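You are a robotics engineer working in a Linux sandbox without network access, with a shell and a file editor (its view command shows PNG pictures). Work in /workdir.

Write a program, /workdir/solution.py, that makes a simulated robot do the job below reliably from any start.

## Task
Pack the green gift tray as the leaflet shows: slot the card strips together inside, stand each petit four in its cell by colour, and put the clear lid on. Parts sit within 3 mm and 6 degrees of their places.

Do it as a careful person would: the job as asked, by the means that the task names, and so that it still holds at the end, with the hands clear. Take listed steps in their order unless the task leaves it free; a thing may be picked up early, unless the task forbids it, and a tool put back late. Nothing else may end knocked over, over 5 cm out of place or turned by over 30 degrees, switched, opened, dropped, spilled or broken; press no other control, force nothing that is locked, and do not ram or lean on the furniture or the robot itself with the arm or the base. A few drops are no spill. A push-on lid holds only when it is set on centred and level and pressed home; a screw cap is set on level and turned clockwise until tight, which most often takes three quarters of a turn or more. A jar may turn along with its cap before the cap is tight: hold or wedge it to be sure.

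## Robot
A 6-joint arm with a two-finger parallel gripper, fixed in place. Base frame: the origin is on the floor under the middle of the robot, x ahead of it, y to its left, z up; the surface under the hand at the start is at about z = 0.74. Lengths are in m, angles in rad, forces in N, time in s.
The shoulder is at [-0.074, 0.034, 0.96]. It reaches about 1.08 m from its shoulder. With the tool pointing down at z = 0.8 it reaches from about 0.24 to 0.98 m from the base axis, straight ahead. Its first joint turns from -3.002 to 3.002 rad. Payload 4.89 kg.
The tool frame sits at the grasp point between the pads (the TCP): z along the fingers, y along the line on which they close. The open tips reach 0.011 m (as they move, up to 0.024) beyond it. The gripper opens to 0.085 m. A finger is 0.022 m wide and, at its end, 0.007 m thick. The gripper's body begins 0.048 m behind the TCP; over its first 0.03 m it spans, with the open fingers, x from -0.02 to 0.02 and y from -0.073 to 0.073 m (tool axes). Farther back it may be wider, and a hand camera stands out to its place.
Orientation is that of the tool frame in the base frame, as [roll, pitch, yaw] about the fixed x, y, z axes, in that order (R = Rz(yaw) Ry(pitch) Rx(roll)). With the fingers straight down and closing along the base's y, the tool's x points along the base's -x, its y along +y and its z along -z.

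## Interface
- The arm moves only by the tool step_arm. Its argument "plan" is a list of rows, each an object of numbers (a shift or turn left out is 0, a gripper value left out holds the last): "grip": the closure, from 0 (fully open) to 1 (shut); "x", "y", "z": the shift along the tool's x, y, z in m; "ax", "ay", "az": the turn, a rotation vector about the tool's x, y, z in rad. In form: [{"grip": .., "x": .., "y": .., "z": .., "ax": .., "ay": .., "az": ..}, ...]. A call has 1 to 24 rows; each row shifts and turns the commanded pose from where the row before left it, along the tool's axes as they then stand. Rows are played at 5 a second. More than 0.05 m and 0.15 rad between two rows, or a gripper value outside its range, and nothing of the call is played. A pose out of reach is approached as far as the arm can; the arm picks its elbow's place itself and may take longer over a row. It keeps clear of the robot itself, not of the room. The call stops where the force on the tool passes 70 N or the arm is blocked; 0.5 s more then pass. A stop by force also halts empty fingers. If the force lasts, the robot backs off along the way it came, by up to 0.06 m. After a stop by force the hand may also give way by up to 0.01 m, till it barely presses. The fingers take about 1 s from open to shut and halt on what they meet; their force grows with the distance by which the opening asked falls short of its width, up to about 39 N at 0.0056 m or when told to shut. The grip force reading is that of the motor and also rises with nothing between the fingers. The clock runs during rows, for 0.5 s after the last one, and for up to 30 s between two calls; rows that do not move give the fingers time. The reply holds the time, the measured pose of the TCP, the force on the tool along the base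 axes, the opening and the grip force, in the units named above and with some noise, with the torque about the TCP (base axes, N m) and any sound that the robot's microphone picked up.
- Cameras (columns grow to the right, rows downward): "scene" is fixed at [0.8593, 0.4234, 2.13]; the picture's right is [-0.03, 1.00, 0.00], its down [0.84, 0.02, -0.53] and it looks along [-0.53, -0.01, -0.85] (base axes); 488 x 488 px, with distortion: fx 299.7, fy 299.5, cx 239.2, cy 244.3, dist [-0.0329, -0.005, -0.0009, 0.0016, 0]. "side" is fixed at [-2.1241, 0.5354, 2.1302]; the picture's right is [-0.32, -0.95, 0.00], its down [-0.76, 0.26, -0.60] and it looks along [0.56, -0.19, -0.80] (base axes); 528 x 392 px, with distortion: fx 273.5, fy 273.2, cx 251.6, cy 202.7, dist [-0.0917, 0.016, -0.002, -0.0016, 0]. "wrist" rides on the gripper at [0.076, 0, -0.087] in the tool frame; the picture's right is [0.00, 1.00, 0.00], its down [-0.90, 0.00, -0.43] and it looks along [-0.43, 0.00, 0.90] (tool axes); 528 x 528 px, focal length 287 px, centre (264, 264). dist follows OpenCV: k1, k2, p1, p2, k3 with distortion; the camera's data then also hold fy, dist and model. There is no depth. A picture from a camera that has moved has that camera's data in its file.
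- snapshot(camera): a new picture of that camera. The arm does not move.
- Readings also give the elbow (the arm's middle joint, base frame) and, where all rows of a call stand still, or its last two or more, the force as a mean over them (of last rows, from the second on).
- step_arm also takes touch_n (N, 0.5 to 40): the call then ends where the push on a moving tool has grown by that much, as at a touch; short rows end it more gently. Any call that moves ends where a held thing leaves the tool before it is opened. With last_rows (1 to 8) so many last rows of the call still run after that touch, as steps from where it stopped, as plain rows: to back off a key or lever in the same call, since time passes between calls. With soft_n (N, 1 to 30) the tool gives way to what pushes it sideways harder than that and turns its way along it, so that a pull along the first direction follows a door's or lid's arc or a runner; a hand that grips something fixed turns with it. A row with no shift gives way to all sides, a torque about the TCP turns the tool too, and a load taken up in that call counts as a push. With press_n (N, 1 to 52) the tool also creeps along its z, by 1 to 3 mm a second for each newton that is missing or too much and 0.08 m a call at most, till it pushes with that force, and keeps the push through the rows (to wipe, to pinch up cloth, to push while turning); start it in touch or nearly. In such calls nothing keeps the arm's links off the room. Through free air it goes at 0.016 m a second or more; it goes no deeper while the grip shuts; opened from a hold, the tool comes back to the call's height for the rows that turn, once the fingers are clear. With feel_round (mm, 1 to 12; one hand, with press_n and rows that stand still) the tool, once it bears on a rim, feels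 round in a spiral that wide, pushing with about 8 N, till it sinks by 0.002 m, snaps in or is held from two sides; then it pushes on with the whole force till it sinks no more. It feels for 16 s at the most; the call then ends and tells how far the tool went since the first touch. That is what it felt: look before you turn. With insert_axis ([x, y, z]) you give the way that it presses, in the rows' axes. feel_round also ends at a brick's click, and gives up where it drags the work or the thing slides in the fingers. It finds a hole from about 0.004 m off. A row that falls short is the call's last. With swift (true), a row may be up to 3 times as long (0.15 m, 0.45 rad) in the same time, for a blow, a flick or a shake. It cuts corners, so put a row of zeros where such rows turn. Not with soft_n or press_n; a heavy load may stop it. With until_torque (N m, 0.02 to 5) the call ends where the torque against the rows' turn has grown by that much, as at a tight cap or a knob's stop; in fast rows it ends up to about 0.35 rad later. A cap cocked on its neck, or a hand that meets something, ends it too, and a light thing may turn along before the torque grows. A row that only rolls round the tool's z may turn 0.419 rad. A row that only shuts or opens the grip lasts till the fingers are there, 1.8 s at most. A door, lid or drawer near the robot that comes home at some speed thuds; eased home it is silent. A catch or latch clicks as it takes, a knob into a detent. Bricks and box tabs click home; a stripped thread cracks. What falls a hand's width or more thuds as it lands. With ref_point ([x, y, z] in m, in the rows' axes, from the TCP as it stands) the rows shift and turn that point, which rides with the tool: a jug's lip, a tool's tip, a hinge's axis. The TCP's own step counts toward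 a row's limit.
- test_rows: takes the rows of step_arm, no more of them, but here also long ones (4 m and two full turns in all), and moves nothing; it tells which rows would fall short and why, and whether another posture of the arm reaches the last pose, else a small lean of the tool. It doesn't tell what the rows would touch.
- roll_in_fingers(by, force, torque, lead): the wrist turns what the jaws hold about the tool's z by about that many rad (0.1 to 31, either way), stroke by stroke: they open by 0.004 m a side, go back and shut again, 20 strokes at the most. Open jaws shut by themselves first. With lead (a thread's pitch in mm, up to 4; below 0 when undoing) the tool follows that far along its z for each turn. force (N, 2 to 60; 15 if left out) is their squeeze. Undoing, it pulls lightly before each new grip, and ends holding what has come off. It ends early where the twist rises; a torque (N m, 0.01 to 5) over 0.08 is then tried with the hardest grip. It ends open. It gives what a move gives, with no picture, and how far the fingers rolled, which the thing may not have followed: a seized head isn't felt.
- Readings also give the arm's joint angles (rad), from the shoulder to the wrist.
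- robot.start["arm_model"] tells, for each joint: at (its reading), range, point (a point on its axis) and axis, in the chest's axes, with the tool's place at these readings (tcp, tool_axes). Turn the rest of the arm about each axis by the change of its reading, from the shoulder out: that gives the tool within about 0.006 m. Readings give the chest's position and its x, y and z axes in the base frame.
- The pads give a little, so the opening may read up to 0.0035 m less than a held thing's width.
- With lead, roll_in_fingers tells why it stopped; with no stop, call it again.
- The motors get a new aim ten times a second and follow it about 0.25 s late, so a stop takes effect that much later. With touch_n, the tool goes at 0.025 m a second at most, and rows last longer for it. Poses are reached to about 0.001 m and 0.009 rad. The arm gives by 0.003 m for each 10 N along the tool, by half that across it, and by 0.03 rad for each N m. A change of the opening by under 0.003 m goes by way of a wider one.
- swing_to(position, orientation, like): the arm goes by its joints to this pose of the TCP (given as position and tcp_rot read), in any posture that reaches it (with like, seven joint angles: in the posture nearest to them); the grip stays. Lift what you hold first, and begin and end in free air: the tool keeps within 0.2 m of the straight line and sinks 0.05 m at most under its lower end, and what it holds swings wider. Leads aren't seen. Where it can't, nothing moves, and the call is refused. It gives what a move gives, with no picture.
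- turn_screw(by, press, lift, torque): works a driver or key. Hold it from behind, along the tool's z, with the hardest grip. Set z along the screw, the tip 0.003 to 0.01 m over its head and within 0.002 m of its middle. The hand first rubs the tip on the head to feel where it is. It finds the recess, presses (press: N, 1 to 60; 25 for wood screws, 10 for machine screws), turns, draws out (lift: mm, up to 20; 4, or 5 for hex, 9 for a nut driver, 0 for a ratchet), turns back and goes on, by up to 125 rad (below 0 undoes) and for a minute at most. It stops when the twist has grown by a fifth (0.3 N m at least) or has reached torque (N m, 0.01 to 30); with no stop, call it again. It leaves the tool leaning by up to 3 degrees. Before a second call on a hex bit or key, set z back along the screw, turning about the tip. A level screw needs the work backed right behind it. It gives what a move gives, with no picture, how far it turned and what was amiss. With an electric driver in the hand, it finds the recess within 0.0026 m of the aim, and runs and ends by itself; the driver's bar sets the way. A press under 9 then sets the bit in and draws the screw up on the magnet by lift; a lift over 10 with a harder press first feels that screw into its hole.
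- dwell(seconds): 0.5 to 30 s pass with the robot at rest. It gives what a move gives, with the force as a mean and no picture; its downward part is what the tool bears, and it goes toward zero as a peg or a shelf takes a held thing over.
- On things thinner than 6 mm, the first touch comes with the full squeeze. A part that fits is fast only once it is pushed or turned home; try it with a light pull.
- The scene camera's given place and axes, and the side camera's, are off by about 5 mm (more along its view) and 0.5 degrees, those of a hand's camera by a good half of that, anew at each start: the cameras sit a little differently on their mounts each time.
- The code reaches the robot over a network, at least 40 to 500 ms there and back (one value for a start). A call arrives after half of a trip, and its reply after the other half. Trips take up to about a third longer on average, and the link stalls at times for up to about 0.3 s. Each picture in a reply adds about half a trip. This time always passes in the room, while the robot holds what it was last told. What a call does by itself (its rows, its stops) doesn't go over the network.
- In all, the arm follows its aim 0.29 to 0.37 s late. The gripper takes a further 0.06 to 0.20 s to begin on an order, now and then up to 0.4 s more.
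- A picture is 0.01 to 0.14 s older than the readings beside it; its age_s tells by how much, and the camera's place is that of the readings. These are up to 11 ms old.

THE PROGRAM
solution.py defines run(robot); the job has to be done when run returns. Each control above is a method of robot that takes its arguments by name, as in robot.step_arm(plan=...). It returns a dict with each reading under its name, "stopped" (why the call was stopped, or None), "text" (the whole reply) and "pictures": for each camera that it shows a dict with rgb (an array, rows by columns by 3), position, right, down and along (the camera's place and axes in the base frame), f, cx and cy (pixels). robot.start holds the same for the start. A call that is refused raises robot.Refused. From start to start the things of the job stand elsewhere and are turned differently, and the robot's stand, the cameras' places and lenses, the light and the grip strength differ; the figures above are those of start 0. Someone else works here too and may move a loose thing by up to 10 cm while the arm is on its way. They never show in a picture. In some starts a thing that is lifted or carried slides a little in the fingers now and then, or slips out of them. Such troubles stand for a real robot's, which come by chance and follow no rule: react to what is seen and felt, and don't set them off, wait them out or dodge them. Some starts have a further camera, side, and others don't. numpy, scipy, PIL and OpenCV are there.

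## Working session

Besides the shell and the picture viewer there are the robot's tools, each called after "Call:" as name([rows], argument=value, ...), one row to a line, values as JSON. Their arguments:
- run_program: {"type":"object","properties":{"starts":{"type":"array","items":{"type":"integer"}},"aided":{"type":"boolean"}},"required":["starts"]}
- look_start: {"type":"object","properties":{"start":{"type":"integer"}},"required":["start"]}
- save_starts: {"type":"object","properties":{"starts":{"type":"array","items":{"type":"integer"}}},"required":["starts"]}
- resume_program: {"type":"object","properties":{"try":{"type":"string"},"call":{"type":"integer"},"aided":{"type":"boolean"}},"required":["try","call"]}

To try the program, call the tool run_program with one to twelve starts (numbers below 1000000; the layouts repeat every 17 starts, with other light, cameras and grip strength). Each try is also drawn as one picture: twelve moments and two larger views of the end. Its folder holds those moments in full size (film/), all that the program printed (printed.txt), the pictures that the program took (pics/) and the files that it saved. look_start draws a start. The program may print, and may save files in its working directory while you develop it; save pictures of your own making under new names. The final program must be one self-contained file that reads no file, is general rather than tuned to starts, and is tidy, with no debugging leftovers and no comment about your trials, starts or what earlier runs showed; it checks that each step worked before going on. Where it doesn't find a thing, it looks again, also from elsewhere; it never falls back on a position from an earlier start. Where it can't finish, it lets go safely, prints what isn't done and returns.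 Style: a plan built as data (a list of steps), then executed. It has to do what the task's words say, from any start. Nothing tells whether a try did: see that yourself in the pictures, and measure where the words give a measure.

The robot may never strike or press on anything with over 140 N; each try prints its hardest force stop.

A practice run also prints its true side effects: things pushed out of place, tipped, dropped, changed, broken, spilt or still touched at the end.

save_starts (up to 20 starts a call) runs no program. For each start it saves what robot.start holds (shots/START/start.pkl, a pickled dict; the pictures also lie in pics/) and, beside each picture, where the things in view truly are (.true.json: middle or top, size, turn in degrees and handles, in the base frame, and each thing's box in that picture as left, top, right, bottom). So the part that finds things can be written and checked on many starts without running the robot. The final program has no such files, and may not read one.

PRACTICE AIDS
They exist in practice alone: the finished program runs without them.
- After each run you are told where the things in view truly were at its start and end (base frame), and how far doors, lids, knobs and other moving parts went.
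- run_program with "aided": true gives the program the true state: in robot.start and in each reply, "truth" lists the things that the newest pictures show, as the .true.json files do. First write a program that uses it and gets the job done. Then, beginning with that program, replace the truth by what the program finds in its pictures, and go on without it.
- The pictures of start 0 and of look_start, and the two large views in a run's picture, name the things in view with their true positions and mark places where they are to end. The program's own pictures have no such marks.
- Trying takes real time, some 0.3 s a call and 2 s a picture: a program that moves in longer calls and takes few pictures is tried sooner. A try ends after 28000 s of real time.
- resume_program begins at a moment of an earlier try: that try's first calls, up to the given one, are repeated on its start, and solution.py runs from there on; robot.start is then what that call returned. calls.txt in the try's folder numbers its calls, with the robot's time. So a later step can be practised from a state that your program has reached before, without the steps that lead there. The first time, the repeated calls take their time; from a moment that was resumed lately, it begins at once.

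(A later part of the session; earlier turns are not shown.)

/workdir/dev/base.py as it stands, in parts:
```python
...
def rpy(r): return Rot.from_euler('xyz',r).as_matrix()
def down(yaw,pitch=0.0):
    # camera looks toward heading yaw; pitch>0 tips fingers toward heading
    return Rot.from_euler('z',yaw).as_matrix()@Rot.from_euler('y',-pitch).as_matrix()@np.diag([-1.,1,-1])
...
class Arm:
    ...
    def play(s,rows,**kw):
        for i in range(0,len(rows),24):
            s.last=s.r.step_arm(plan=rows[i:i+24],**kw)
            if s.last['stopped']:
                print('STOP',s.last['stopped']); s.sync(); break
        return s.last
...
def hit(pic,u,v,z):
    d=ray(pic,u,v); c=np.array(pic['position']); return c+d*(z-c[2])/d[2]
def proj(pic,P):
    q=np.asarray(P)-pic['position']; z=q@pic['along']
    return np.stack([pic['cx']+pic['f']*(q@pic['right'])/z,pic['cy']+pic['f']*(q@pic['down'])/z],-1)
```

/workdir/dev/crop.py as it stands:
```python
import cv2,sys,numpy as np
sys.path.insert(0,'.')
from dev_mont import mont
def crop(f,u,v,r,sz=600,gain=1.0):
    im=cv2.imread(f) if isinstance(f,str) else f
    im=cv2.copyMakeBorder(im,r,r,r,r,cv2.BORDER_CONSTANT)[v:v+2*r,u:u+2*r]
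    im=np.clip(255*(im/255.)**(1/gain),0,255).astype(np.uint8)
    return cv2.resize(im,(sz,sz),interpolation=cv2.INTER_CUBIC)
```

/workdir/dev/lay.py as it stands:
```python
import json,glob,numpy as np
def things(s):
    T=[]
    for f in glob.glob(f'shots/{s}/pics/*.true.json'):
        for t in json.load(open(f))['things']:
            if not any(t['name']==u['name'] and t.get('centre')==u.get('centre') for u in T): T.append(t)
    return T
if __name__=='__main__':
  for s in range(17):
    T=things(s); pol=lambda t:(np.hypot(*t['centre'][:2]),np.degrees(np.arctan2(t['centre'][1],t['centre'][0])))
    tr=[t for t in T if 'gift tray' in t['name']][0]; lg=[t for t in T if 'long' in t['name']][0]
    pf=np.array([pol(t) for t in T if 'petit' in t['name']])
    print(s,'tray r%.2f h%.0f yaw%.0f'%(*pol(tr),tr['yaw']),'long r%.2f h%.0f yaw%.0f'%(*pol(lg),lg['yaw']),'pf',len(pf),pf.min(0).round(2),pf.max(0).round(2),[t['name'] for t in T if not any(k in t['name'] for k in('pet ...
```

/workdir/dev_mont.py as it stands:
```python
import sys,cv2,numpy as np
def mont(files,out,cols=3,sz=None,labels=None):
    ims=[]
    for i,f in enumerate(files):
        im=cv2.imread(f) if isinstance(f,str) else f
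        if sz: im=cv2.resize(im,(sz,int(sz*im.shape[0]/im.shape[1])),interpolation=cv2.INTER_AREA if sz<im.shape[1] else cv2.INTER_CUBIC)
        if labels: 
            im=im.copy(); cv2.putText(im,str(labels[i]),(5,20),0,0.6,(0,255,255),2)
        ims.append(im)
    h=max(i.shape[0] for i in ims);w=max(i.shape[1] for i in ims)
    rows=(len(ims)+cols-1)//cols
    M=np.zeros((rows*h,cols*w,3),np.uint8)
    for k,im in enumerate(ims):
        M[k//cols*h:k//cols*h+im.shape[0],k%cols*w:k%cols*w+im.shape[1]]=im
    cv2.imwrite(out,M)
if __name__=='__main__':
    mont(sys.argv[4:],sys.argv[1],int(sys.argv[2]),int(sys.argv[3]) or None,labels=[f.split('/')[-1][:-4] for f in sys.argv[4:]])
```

View /workdir/v/a.png

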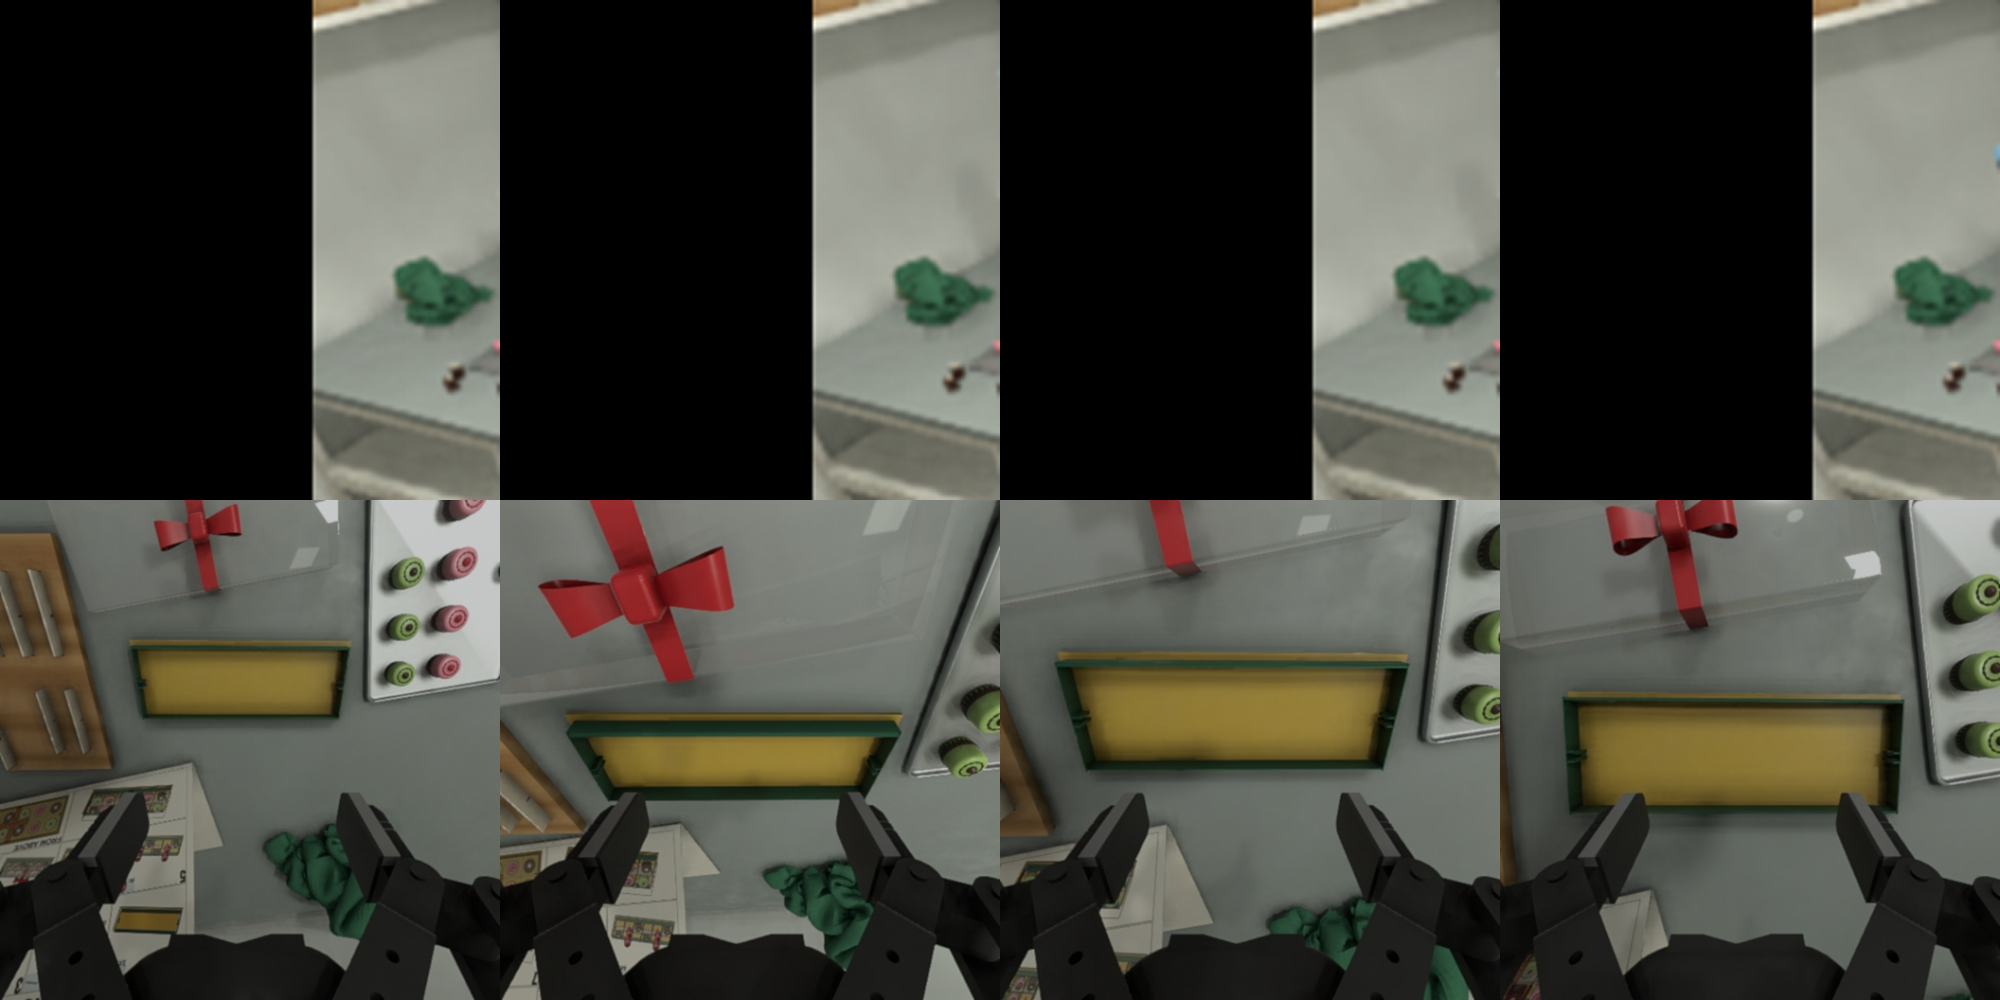

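```bash
cd /workdir; python3 - <<'E'
import sys;sys.path.insert(0,'dev')
from crop import *
import pickle,glob
fs=sorted(glob.glob('runs/007_start14/film/*'))
mont([crop(f,270,70,80,400) for f in fs[1:5]]+[cv2.resize(cv2.imread('runs/007_start14/%s.png'%k),(400,400)) for k in ('survey_2','rack_0','rack_1','rack_2')],'v/a.png',4)
for k in ('survey_0','survey_1','survey_2','rack_0','rack_1','rack_2','rack_3'):
    p=pickle.load(open('runs/007_start14/%s.pkl'%k,'rb'))['pictures']['wrist']; print(k,np.round(p['position'],3),np.round(p['along'],2))
E
```

```text
survey_0 [0.204 0.271 1.262] [ 0.32  0.36 -0.88]
survey_1 [0.34  0.029 1.267] [ 0.48  0.07 -0.87]
survey_2 [ 0.305 -0.234  1.272] [ 0.44 -0.26 -0.86]
rack_0 [ 0.452 -0.203  1.167] [ 0.43 -0.13 -0.9 ]
rack_1 [ 0.457 -0.218  1.161] [ 0.44  0.14 -0.89]
rack_2 [0.51  0.296 0.944] [ 0.33  0.27 -0.9 ]
rack_3 [0.62  0.392 1.022] [ 0.25 -0.34 -0.91]
```

View /workdir/v/a.png

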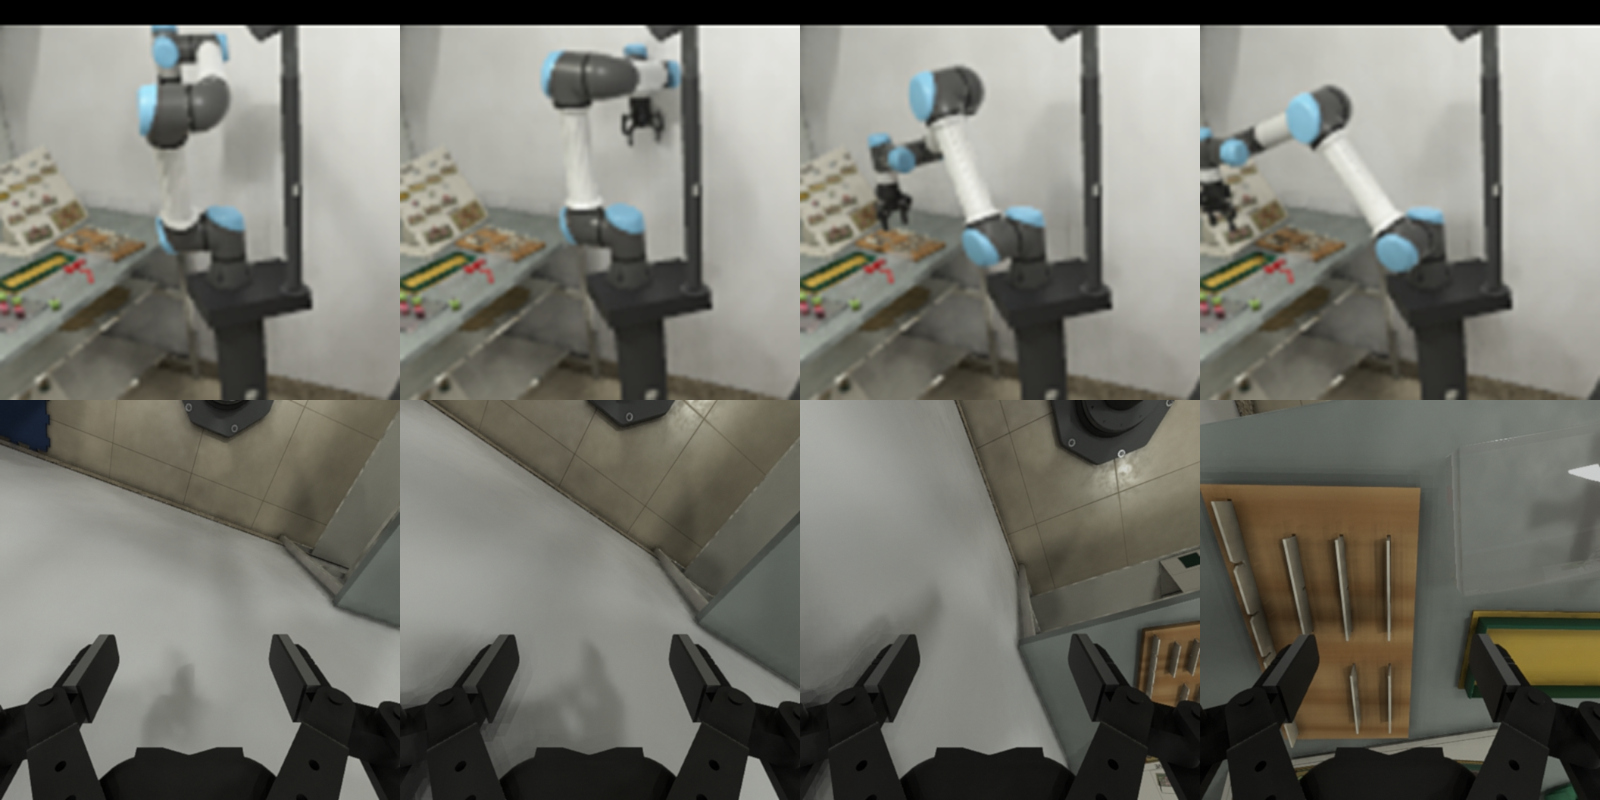

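```bash
cd /workdir; python3 - <<'E'
import pickle,glob,numpy as np
for d in sorted(glob.glob('runs/00[67]_start*')):
    print(d,[np.round(pickle.load(open(d+'/%s.pkl'%k,'rb'))['pictures']['wrist']['position'],3).tolist() for k in ('survey_0','survey_1','survey_2')], open(d+'/calls.txt').read().split('\n')[:2])
E
cat dev/base.py > solution.py; cat >> solution.py <<'E'
def run(robot):
    a=Arm(robot); st={'yaw':0}
    def go(p,yaw,pitch=0):
        p=np.array(p,float); p0=a.p.copy(); y0=st['yaw']; t0=st.get('pitch',0)
        n=int(np.ceil(max(np.linalg.norm(p-p0)/0.045,np.hypot(yaw-y0,pitch-t0)/0.14,1)))
        rows=[]
        for k in range(1,n+1):
            s=k/n; rows+=a.rows(p0+(p-p0)*s,down(y0+(yaw-y0)*s,t0+(pitch-t0)*s),step=0.05,turn=0.15)
        print(len(rows),robot.test_rows(plan=rows[:24])['text'])
        a.play(rows+[{'x':0.}]*2); st['yaw']=yaw; st['pitch']=pitch
        print(a.last['stopped'],a.last['text'])
    go(a.p*[1,1,0]+[0,0,1.15],0)
    h=np.radians(85); go([0.5*np.cos(h),0.5*np.sin(h),1.2],h,0.1)
E
```

```text
runs/006_start0 [[0.037, 0.414, 1.279], [0.284, 0.304, 1.279], [0.411, 0.064, 1.279]] ['1 2.0 s step_arm', '2 5.6 s step_arm']
runs/006_start1 [[0.034, 0.414, 1.276], [0.283, 0.303, 1.276], [0.41, 0.065, 1.277]] ['1 1.9 s step_arm', '2 5.8 s step_arm']
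runs/006_start2 [[0.035, 0.415, 1.278], [0.282, 0.303, 1.279], [0.41, 0.067, 1.279]] ['1 1.8 s step_arm', '2 5.1 s step_arm']
runs/006_start3 [[0.036, 0.414, 1.279], [0.284, 0.302, 1.278], [0.41, 0.064, 1.278]] ['1 2.0 s step_arm', '2 5.7 s step_arm']
runs/007_start10 [[0.037, 0.412, 1.278], [0.286, 0.302, 1.279], [0.412, 0.064, 1.28]] ['1 2.0 s step_arm', '2 5.4 s step_arm']
runs/007_start11 [[0.037, 0.415, 1.279], [0.284, 0.305, 1.279], [0.409, 0.065, 1.276]] ['1 1.7 s step_arm', '2 5.2 s step_arm']
runs/007_start12 [[0.034, 0.413, 1.28], [0.283, 0.305, 1.28], [0.408, 0.067, 1.276]] ['1 1.7 s step_arm', '2 5.3 s step_arm']
runs/007_start13 [[0.037, 0.414, 1.278], [0.284, 0.303, 1.278], [0.41, 0.063, 1.276]] ['1 2.0 s step_arm', '2 6.5 s step_arm']
runs/007_start14 [[0.204, 0.271, 1.262], [0.34, 0.029, 1.267], [0.305, -0.234, 1.272]] ['1 1.7 s step_arm', '2 4.3 s step_arm']
runs/007_start16 [[0.035, 0.413, 1.28], [0.282, 0.303, 1.278], [0.409, 0.064, 1.278]] ['1 1.9 s step_arm', '2 6.1 s step_arm']
runs/007_start4 [[0.035, 0.416, 1.277], [0.283, 0.3, 1.278], [0.41, 0.062, 1.28]] ['1 1.8 s step_arm', '2 5.3 s step_arm']
runs/007_start5 [[0.037, 0.413, 1.278], [0.284, 0.304, 1.278], [0.411, 0.065, 1.278]] ['1 1.7 s step_arm', '2 5.5 s step_arm']
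runs/007_start6 [[0.035, 0.415, 1.278], [0.284, 0.305, 1.279], [0.409, 0.069, 1.278]] ['1 1.5 s step_arm', '2 4.8 s step_arm']
runs/007_start7 [[0.037, 0.412, 1.278], [0.283, 0.301, 1.278], [0.412, 0.062, 1.279]] ['1 1.6 s step_arm', '2 5.0 s step_arm']
runs/007_start8 [[0.036, 0.413, 1.279], [0.283, 0.305, 1.278], [0.41, 0.064, 1.277]] ['1 1.5 s step_arm', '2 4.8 s step_arm']
runs/007_start9 [[0.039, 0.414, 1.276], [0.283, 0.305, 1.276], [0.413, 0.065, 1.28]] ['1 1.7 s step_arm', '2 5.9 s step_arm']
```

Call:
run_program(starts=[14], aided=true)

```text
start 14: the program ran to its end; ended at 5 s after 4 calls; force stops 0; side effects: none; picture: runs/008_start14/film.png
truly, at the start (base frame, m): green gift tray middle [0.505, 0.588, 0.752], turned -55.0 degrees; long card strip middle [0.704, 0.28, 0.759], turned 36.0 degrees; short card strip middle [0.574, 0.34, 0.759], turned 36.0 degrees; short card strip middle [0.598, 0.308, 0.759], turned 36.0 degrees; short card strip middle [0.621, 0.275, 0.759], turned 36.0 degrees; short card strip middle [0.688, 0.422, 0.759], turned 36.0 degrees; short card strip middle [0.711, 0.39, 0.759], turned 36.0 degrees; brown chocolate petit four middle [0.099, 0.808, 0.757], turned -91.0 degrees; pink raspberry petit four middle [0.194, 0.675, 0.761], turned -45.0 degrees; green pistachio petit four middle [0.207, 0.56, 0.757], turned 2.0 degrees; brown chocolate petit four middle [0.19, 0.783, 0.761], turned -13.0 degrees; pink raspberry petit four middle [0.237, 0.718, 0.761], turned -45.0 degrees; green pistachio petit four middle [0.279, 0.675, 0.761], turned -45.0 degrees; green pistachio petit four middle [0.322, 0.718, 0.761], turned -45.0 degrees; pink raspberry petit four middle [0.279, 0.76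, 0.761], turned -45.0 degrees; brown chocolate petit four middle [0.179, 0.932, 0.757], turned -123.0 degrees
truly, at the end (base frame, m): green gift tray middle [0.505, 0.588, 0.752], turned -55.0 degrees; long card strip middle [0.704, 0.28, 0.759], turned 36.0 degrees; short card strip middle [0.574, 0.34, 0.759], turned 36.0 degrees; short card strip middle [0.598, 0.308, 0.759], turned 36.0 degrees; short card strip middle [0.621, 0.275, 0.759], turned 36.0 degrees; short card strip middle [0.688, 0.422, 0.759], turned 36.0 degrees; short card strip middle [0.711, 0.39, 0.759], turned 36.0 degrees; brown chocolate petit four middle [0.099, 0.808, 0.757], turned -91.0 degrees; pink raspberry petit four middle [0.194, 0.675, 0.761], turned -45.0 degrees; green pistachio petit four middle [0.207, 0.56, 0.757], turned 2.0 degrees; brown chocolate petit four middle [0.19, 0.783, 0.761], turned -13.0 degrees; pink raspberry petit four middle [0.237, 0.718, 0.761], turned -45.0 degrees; green pistachio petit four middle [0.279, 0.675, 0.761], turned -45.0 degrees; green pistachio petit four middle [0.322, 0.718, 0.761], turned -45.0 degrees; pink raspberry petit four middle [0.279, 0.76, 0.761], turned -45.0 degrees; brown chocolate petit four middle [0.179, 0.932, 0.757], turned -123.0 degrees
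3 every row is in reach
None clock: 1.9
position: [0.5522, 0.0961, 1.1518]
tcp_rot: [-3.142, 0.0, 3.142]
force: [0.0, 0.3, 0.1]
mean force: [-0.41, 0.08, 0.89]
torque: [-0.02, 0.01, 0.01]
gripper_width: 0.0852
grasp_force: 0.1
joint angles: [-0.077, -0.021, 0.0, 1.569, 1.548, 1.571, -0.077]
elbow: [0.051, 0.0063, 1.3847]
joints allow a turn about the tool's z of: [3.142, -2.967]
chest position: [-0.0001, -0.0001, 0.9599]
chest axes: [[1.0, 0.0, 0.0], [0.0, 1.0, 0.0], [0.0, 0.0, 1.0]]
15 would fall short: row 9, 10, 11, 12, 13 (row 9: the arm would meet the robot's body; short by 0.018 m and 0.035 rad; another posture of the arm reaches the last pose)
None clock: 4.7
position: [0.2567, 0.3321, 1.1796]
tcp_rot: [-3.136, 0.056, -2.282]
force: [0.2, 0.2, 0.1]
torque: [0.0, -0.02, -0.02]
gripper_width: 0.0852
grasp_force: 0.1
joint angles: [0.679, -0.335, 0.0, 1.766, 1.487, 1.566, -0.182]
elbow: [-0.0534, -0.0835, 1.3608]
out of reach, approached as far as the arm can: row 9 (row 9: the arm would meet the robot's body; short by 0.014 m and 0.035 rad)
joints allow a turn about the tool's z of: [3.142, -2.793]
chest position: [-0.0002, -0.0001, 0.9599]
chest axes: [[1.0, 0.0001, 0.0], [-0.0001, 1.0, 0.0], [0.0, 0.0, 1.0]]
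```

```bash
cd /workdir; python3 - <<'E'
import sys;sys.path.insert(0,'dev')
from base import *
np.set_printoptions(suppress=True,linewidth=200,precision=2)
log,model=pickle.load(open('runs/005_start15/log.pkl','rb'))
p0=log[0][1]
for tag in ('ax0','ax1','ax2'):
    L=[l for l in log if l[0]==tag]; i=int(tag[2])
    print(tag,'cmd',np.array([(l[1]-p0)[i]*1e3 for l in L])[:16]); print('   got',np.array([(np.array(l[3])-p0)[i]*1e3 for l in L]))
    print('   oth',np.array([(np.array(l[3])-p0)[(i+1)%3]*1e3 for l in L]))
L=[l for l in log if l[0]=='yaw']
print(np.array([Rot.from_matrix(l[2]@log[0][2].T).as_rotvec()[2]*1e3 for l in L]))
print(np.array([Rot.from_matrix(rpy(l[4])@log[0][2].T).as_rotvec()*1e3 for l in L]).T)
L=[l for l in log if l[0]=='z']
print(np.array([(np.array(l[3])-l[1])*1e3 for l in L]).T[:,:32])
print(np.array([Rot.from_matrix(rpy(l[4])@l[2].T).as_rotvec()*1e3 for l in L]).T[:,:32])
E
```

```text
ax0 cmd [0.4 0.8 1.2 1.6 2.  2.4 2.8 3.2 3.6 4.  4.4 4.8 5.2 5.6 5.2 4.8]
   got [ 1.1  1.1  1.1  2.1  2.7  2.8  2.8  3.9  3.9  4.3  5.   4.9  6.1  6.3  6.3  6.1  5.   5.1  4.3  4.3  2.8  3.   2.2  2.2  2.2  1.5  0.5 -0.2]
   oth [ 1.1  1.2  1.2  0.7  0.4  0.3  0.3  0.   0.1  0.8  0.2  0.2 -0.2  0.9  0.8 -0.2  0.1  0.1  0.7  0.6  0.4  0.2  0.9  0.9  0.9 -0.1  0.2  0.8]
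ax1 cmd [0.4 0.8 1.2 1.6 2.  2.4 2.8 3.2 3.6 4.  4.4 4.8 5.2 5.6 5.2 4.8]
   got [0.8 0.8 1.7 1.7 2.6 2.6 3.2 3.2 3.9 5.5 5.5 6.2 6.  7.2 6.1 6.1 5.1 5.1 3.9 4.1 2.9 2.9 2.9 1.8 1.8 0.8 0.8 0. ]
   oth [ 0.   0.   0.3  0.2  0.3  0.2  0.2  0.2  0.1  0.1  0.1  0.2  0.3  0.2  0.4  0.4  0.2  0.2  0.2  0.1  0.1  0.1  0.1  0.5  0.5 -0.4 -0.5  0.2]
ax2 cmd [0.4 0.8 1.2 1.6 2.  2.4 2.8 3.2 3.6 4.  4.4 4.8 5.2 5.6 5.2 4.8]
   got [0.1 1.2 1.2 1.2 2.3 2.3 2.3 3.1 3.1 3.1 4.2 4.2 5.2 5.2 5.2 5.2 4.3 4.3 4.3 3.1 3.1 2.2 2.3 2.3 1.3 1.3 0.2 0.3]
   oth [ 0.4  0.2  0.2  0.2  0.2  0.2  0.2  0.4  0.4  0.4  0.2  0.2  0.7  0.4  0.4  0.3  0.4  0.3  0.4  0.4  0.4  0.2  0.2  0.2  0.3  0.4 -0.3 -0.2]
[ 1.5  3.   4.5  6.   7.5  9.  10.5 12.  10.5  9.   7.5  6.   4.5  3.   1.5  0. ]
[[-1.4  -1.4  -1.39 -1.39 -1.39 -1.39 -1.39 -1.39 -1.39 -1.39 -1.39 -1.39 -1.39 -1.39 -1.4  -1.4 ]
 [-0.76 -0.76 -0.77 -0.77 -0.77 -0.77 -0.77 -0.77 -0.77 -0.77 -0.77 -0.77 -0.77 -0.77 -0.76 -0.76]
 [-1.41 -1.41  8.59  8.59  8.59  8.59  8.59  8.59  8.59  8.59  8.59  8.59  8.59  8.59 -1.41 -1.41]]
[[-0.2 -0.1  0.7  0.4  0.6  0.6  0.  -0.1 -0.3 -0.1  0.8  0.9 -0.1  0.4 -0.4  0.   0.   0.7 -0.1  0.2 -0.3 -0.3  0.4  0.3  0.5  0.3  0.   0.1  0.   0.5  0.6  0.5]
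 [-0.3  0.  -0.7 -0.3 -0.4 -0.5  0.3  0.3  0.4  0.4 -0.3 -0.2 -0.4  0.3 -0.5  0.1  0.2  1.1  0.4  0.5 -0.4 -0.3  0.4  0.5  0.4  0.5  0.4  0.5  0.3  1.2  0.   0. ]
 [-0.6  0.   0.4 -0.5 -0.5 -0.2  0.4  0.1 -0.6 -0.5 -0.3 -0.6 -0.8 -0.7 -0.4 -1.4 -0.8 -0.9 -0.8 -0.9 -1.5 -0.6 -0.5  0.2  0.5 -0.6  0.  -0.2  0.1  0.3 -0.3 -0.2]]
[[-1.4  -1.4  -1.4  -1.4  -1.4  -1.4  -1.4  -1.4  -1.4  -1.4  -1.4  -1.4  -1.4  -1.4  -1.4  -1.4  -1.4  -1.4  -1.4  -1.4  -1.4  -1.4  -1.4  -1.4  -1.4  -1.4  -1.4  -1.4  -1.4  -1.4  -1.4  -1.4 ]
 [-0.76 -0.76 -0.76 -0.76 -0.76 -0.76 -0.76 -0.76 -0.76 -0.76 -0.76 -0.76 -0.76 -0.76 -0.76 -0.76 -0.76 -0.76 -0.76 -0.76 -0.76 -0.76 -0.76 -0.76 -0.76 -0.76 -0.76 -0.76 -0.76 -0.76 -0.76 -0.76]
 [-1.41 -1.41 -1.41 -1.41 -1.41 -1.41 -1.41 -1.41 -1.41 -1.41 -1.41 -1.41 -1.41 -1.41 -1.41 -1.41 -1.41 -1.41 -1.41 -1.41 -1.41 -1.41 -1.41 -1.41 -1.41 -1.41 -1.41 -1.41 -1.41 -1.41 -1.41 -1.41]]
```

```bash
cd /workdir; cat > dev/data.py <<'E'
import glob,pickle,sys,numpy as np,cv2
sys.path.insert(0,'dev'); sys.path.insert(0,'.')
from dev_mont import mont
from crop import crop
from lay import things
DIRS={int(d.split('start')[1]):d for d in glob.glob('runs/00[67]_start*')}
def pic(s,n): return pickle.load(open(f'{DIRS[s]}/{n}.pkl','rb'))['pictures']['wrist']
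np.set_printoptions(suppress=True,linewidth=200)
E
python3 - <<'E'
import sys;sys.path.insert(0,'dev')
from data import *
from base import *
out=[];lab=[]
for s in sorted(DIRS):
    best=None
    for n in ('rack_0','rack_1','survey_1','survey_2','tray_2','rack_3','tray_0'):
        p=pic(s,n); im=p['rgb'].astype(float)
        # pink dots on the leaflet: beyond the table work area
        m=(im[...,0]>1.5*im[...,1])&(im[...,2]>1.02*im[...,1])&(im[...,0]>60)
        T=things(s); lg=np.array([t for t in T if 'long' in t['name']][0]['centre']); tr=np.array([t for t in T if 'gift' in t['name']][0]['centre'])
        f=np.array([.707,.707,0]); pts=[(u,v) for v,u in zip(*np.nonzero(m)) if (hit(p,u,v,0.8)-lg)@f>0.12 and np.linalg.norm(hit(p,u,v,0.8)-lg)<0.4 and (hit(p,u,v,0.8)-tr)@[-.707,.707,0]<-0.2]
        if best is None or len(pts)>best[0]: best=(len(pts),n,pts)
    if best[0]:
        u,v=np.median(best[2],0).astype(int); out.append(crop(pic(s,best[1])['rgb'][:,:,::-1].copy(),u,v,90,450,1.4)); lab.append(f'{s} {best[1]}')
mont(out,'v/a.png',4,labels=lab)
E
```

```text
(no output)
```

View /workdir/v/a.png

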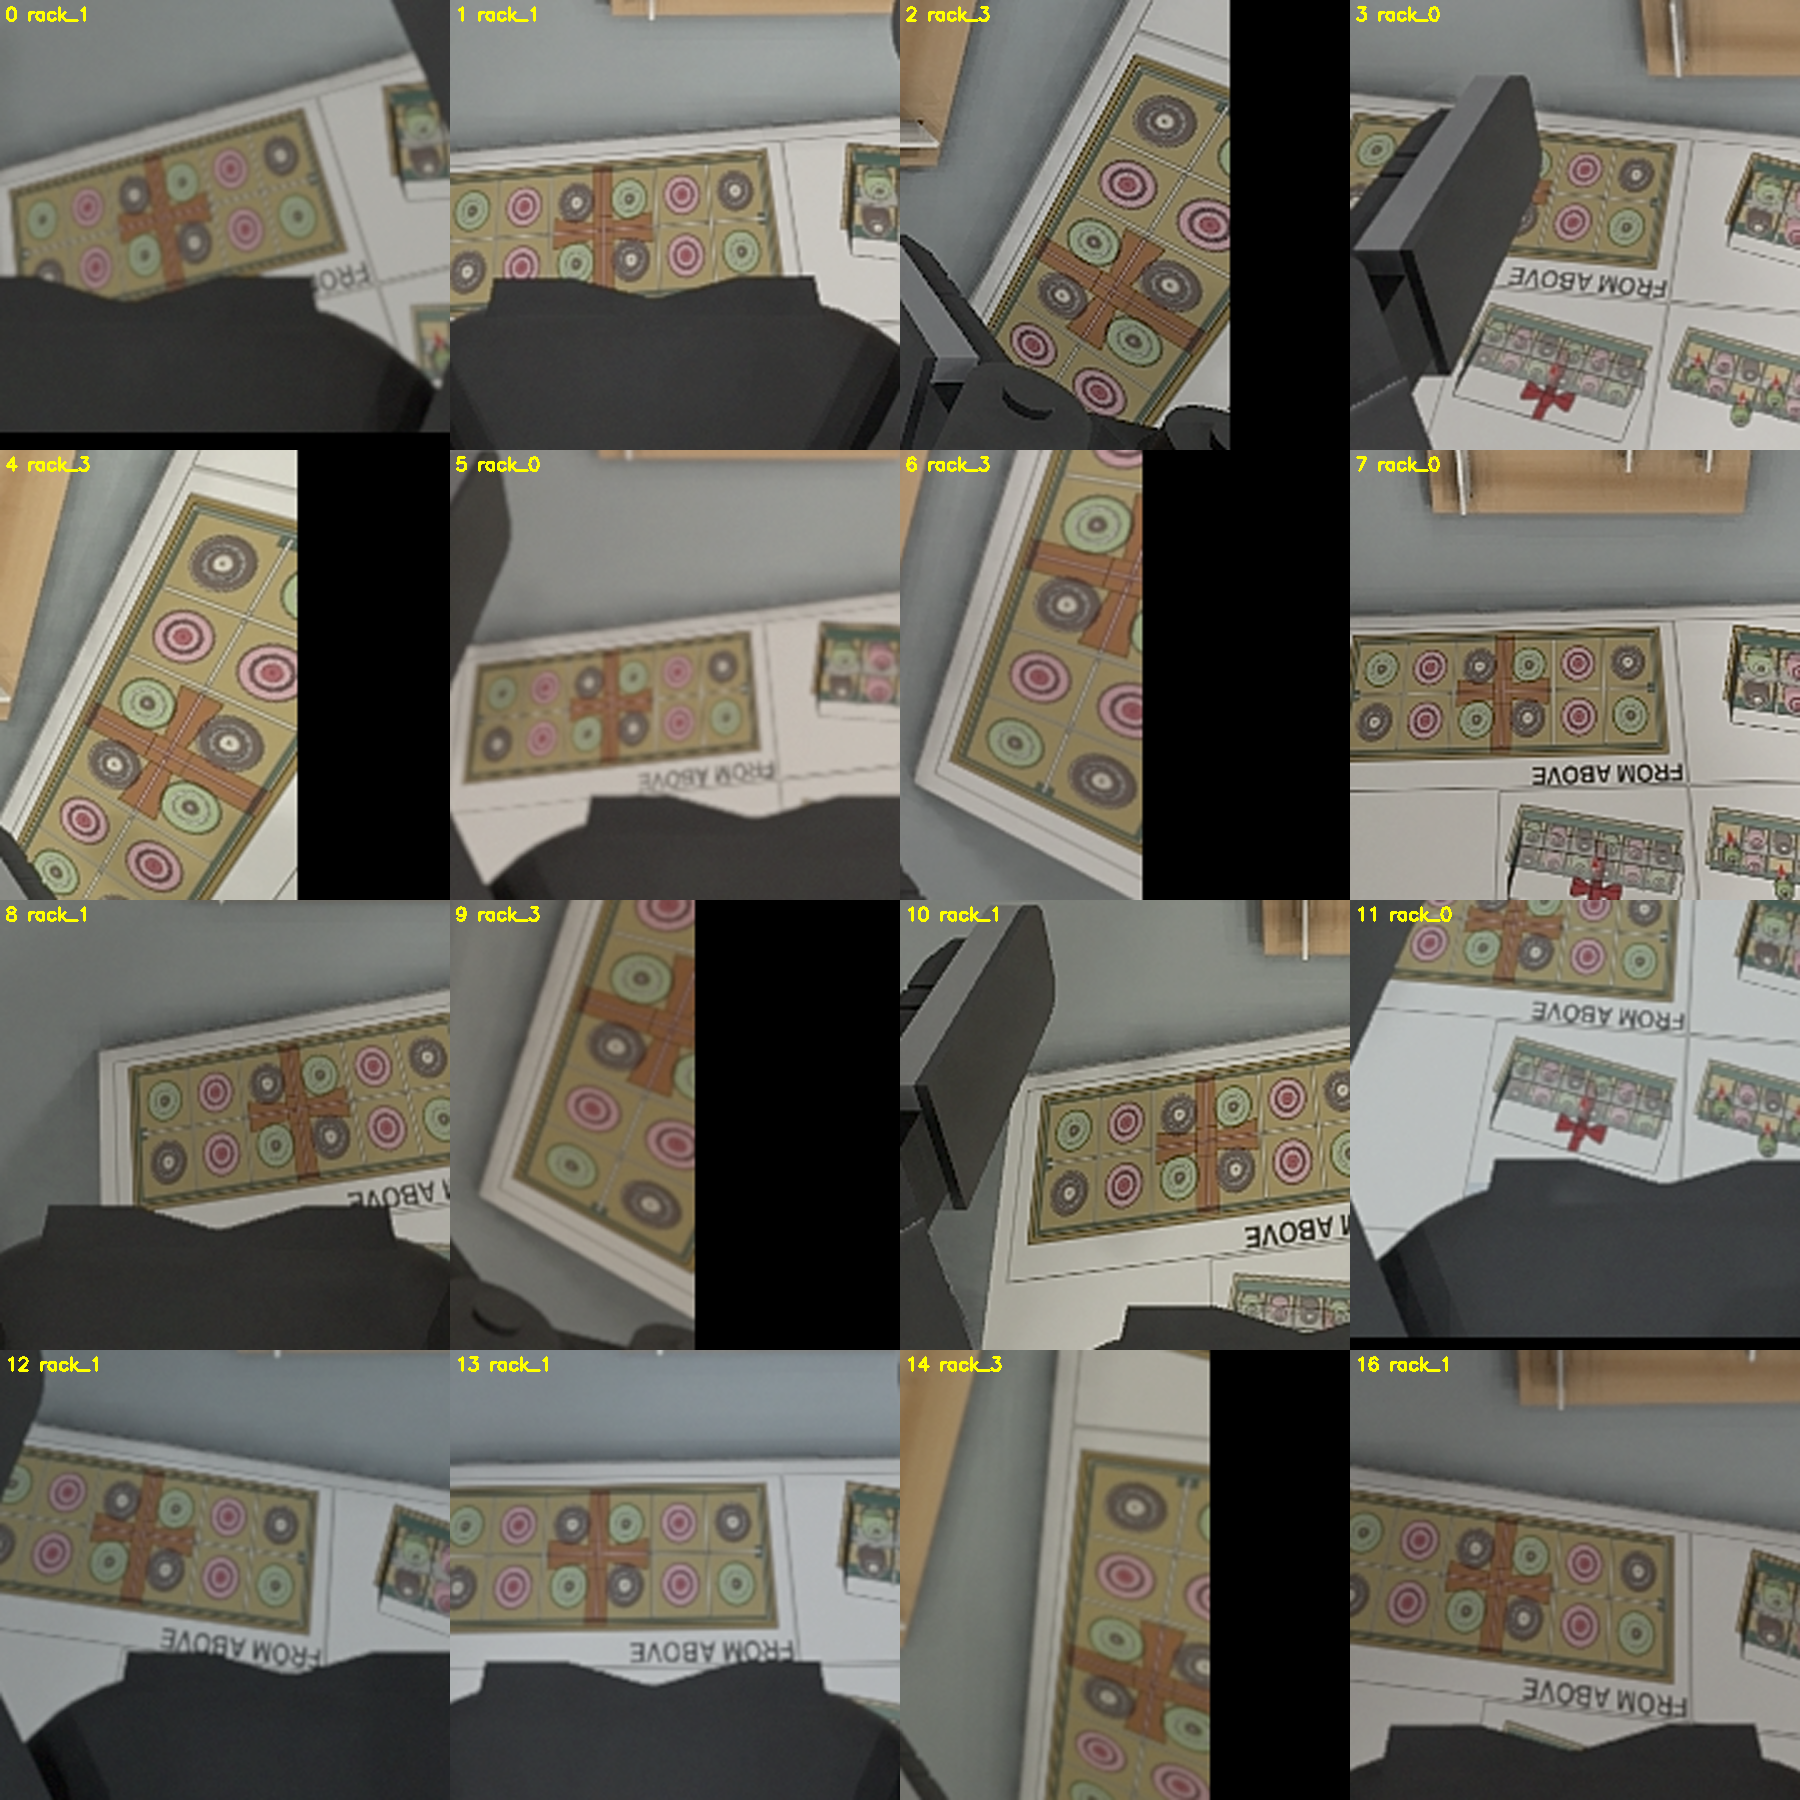

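```bash
cd /workdir; python3 - <<'E'
import sys;sys.path.insert(0,'dev')
from data import *
from base import *
def samp(p,P,r=0):
    uv=proj(p,np.array(P)); u,v=np.round(uv-.5).astype(int)
    if not(5<u<522 and 5<v<522) or (v>305 and (abs(u-264)>85 or v>440)): return None
    return p['rgb'][v-r:v+r+1,u-r:u+r+1].reshape(-1,3).mean(0)
for s in sorted(DIRS):
    if s==12: continue
    T=things(s); C={}
    def add(k,P,names):
        for n in names:
            c=samp(pic(s,n),P)
            if c is not None: C.setdefault(k,[]).append(c)
    tr=[t for t in T if 'gift' in t['name']][0]; y=np.radians(tr['yaw']); ex=np.array([np.cos(y),np.sin(y),0]); ey=np.array([-ex[1],ex[0],0]); c=np.array(tr['centre'])*[1,1,0]
    S=['survey_0','survey_1','survey_2']
    for x in (-.1,-.05,0,.05,.1):
        add('gold',c+ex*x+[0,0,.744],S); add('table',c+ex*x+np.sign(ey@c)*ey*0.085+[0,0,.74],S)
        add('wall',c+ex*x+np.sign(ey@c)*ey*0.048+[0,0,.755],['tray_4'])
    lg=[t for t in T if 'long' in t['name']][0]; y=np.radians(lg['yaw']); ex=np.array([np.cos(y),np.sin(y),0]); ey=np.array([-ex[1],ex[0],0]); c=np.array(lg['centre'])*[1,1,0]
    for x in (0.04,.07,.1): add('wood',c+ex*x+ey*0.04+[0,0,.75],S)
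    for x in (-.02,.02,.07): add('card',c+ex*x+[0,0,.762],['rack_3'])
    for t in T:
        if 'petit' in t['name']:
            for a in range(6): add(t['name'].split()[0],np.array(t['centre'])+[0.0135*np.cos(a),0.0135*np.sin(a),0.012],['pf_0'])
    print(s,end=' ')
    for k in ('table','gold','wall','wood','card','pink','green','brown'):
        m=np.median(C[k],0); print('%s %3d %5.2f %5.2f |'%(k[:2],m[1],np.log(m[0]/m[1]),np.log(m[2]/m[1])),end=' ')
    print()
E
```

```text
0 ta 117 -0.07 -0.03 | go 133  0.16 -0.76 | wa  42 -0.52 -0.48 | wo 103  0.23 -0.37 | ca  84  0.07 -0.11 | pi 140  0.25  0.08 | gr 154 -0.12 -0.42 | br 114  0.02 -0.04 | 
1 ta 140 -0.05 -0.01 | go 156  0.17 -0.78 | wa  55 -0.45 -0.37 | wo 124  0.24 -0.37 | ca 134  0.06 -0.10 | pi 154  0.34  0.09 | gr 172 -0.05 -0.30 | br 146  0.01 -0.00 | 
2 ta 111 -0.07  0.00 | go 129  0.16 -0.73 | wa  49 -0.67 -0.37 | wo 103  0.24 -0.36 | ca  74  0.07 -0.13 | pi 134  0.32  0.13 | gr 156 -0.17 -0.42 | br  72  0.12 -0.01 | 
3 ta 132 -0.06 -0.01 | go 149  0.17 -0.72 | wa  48 -0.47 -0.41 | wo 110  0.24 -0.36 | ca  96  0.05 -0.11 | pi 140  0.39  0.11 | gr 177 -0.16 -0.43 | br  62  0.16 -0.04 | 
4 ta 153 -0.06 -0.05 | go 170  0.15 -0.81 | wa  53 -0.47 -0.47 | wo 139  0.22 -0.42 | ca 123  0.06 -0.16 | pi 156  0.38  0.06 | gr 182 -0.17 -0.52 | br  59  0.17 -0.16 | 
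5 ta 112 -0.02 -0.04 | go 126  0.21 -0.81 | wa  47 -0.45 -0.48 | wo 100  0.29 -0.41 | ca  93  0.11 -0.15 | pi 150  0.33  0.06 | gr 165 -0.11 -0.41 | br 104  0.07 -0.06 | 
6 ta 127 -0.04 -0.02 | go 143  0.18 -0.75 | wa  50 -0.45 -0.45 | wo 108  0.27 -0.37 | ca  90  0.09 -0.12 | pi 143  0.43  0.11 | gr 179 -0.14 -0.46 | br  61  0.19 -0.08 | 
7 ta 112 -0.04 -0.02 | go 127  0.19 -0.76 | wa  44 -0.45 -0.45 | wo  84  0.25 -0.40 | ca  88  0.08 -0.10 | pi 123  0.34  0.09 | gr 136 -0.12 -0.36 | br  61  0.21 -0.08 | 
8 ta 117 -0.05 -0.04 | go 130  0.18 -0.80 | wa  39 -0.49 -0.49 | wo  93  0.24 -0.40 | ca  83  0.07 -0.13 | pi 128  0.39  0.09 | gr 143 -0.17 -0.48 | br  67  0.15 -0.10 | 
9 ta 117 -0.01 -0.06 | go 129  0.21 -0.83 | wa  49 -0.46 -0.52 | wo  89  0.28 -0.44 | ca  98  0.12 -0.17 | pi 130  0.38  0.05 | gr 142 -0.07 -0.41 | br  67  0.20 -0.13 | 
10 ta 128 -0.06 -0.07 | go 148  0.17 -0.84 | wa  54 -0.52 -0.46 | wo 109  0.26 -0.43 | ca  89  0.08 -0.18 | pi 152  0.40  0.06 | gr 189 -0.14 -0.47 | br  51  0.30 -0.19 | 
11 ta 106 -0.12  0.02 | go 122  0.12 -0.74 | wa  42 -0.60 -0.37 | wo  93  0.21 -0.34 | ca  99  0.02 -0.06 | pi 141  0.27  0.12 | gr 161 -0.20 -0.39 | br 104 -0.01 -0.03 | 
13 ta 132 -0.10  0.06 | go 150  0.12 -0.69 | wa  47 -0.52 -0.38 | wo 102  0.22 -0.33 | ca  95  0.00 -0.05 | pi 136  0.35  0.16 | gr 163 -0.20 -0.36 | br  76  0.09  0.01 | 
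14 ta 110 -0.07 -0.07 | go 123  0.17 -0.88 | wa  39 -0.49 -0.57 | wo 100  0.22 -0.46 | ca  86  0.06 -0.19 | pi 125  0.28  0.04 | gr 126 -0.17 -0.45 | br 118 -0.00 -0.07 | 
16 ta  98 -0.05 -0.01 | go 109  0.19 -0.80 | wa  37 -0.57 -0.48 | wo  79  0.25 -0.38 | ca  89  0.07 -0.11 | pi 110  0.26  0.07 | gr  93 -0.06 -0.22 | br  86  0.06 -0.10 | 
```

```bash
cd /workdir; python3 - <<'E'
import sys;sys.path.insert(0,'dev')
from data import *
o=[cv2.imread('runs/004_start15/pf_side.png'),cv2.imread('runs/004_start15/pf_04.png')]
o=[cv2.resize(i,(600,600)) for i in o]
o.append(crop('runs/004_start15/pf_side.png',264,250,90,600,1.5))
o.append(crop(DIRS[4]+'/rack_1.png',290,190,170,600,1.2))
o.append(crop(DIRS[4]+'/rack_2.png',240,250,130,600,1.2))
o.append(crop(DIRS[5]+'/rack_3.png',264,220,190,600,1.2))
mont(o,'v/a.png',3)
E
```

```text
(no output)
```

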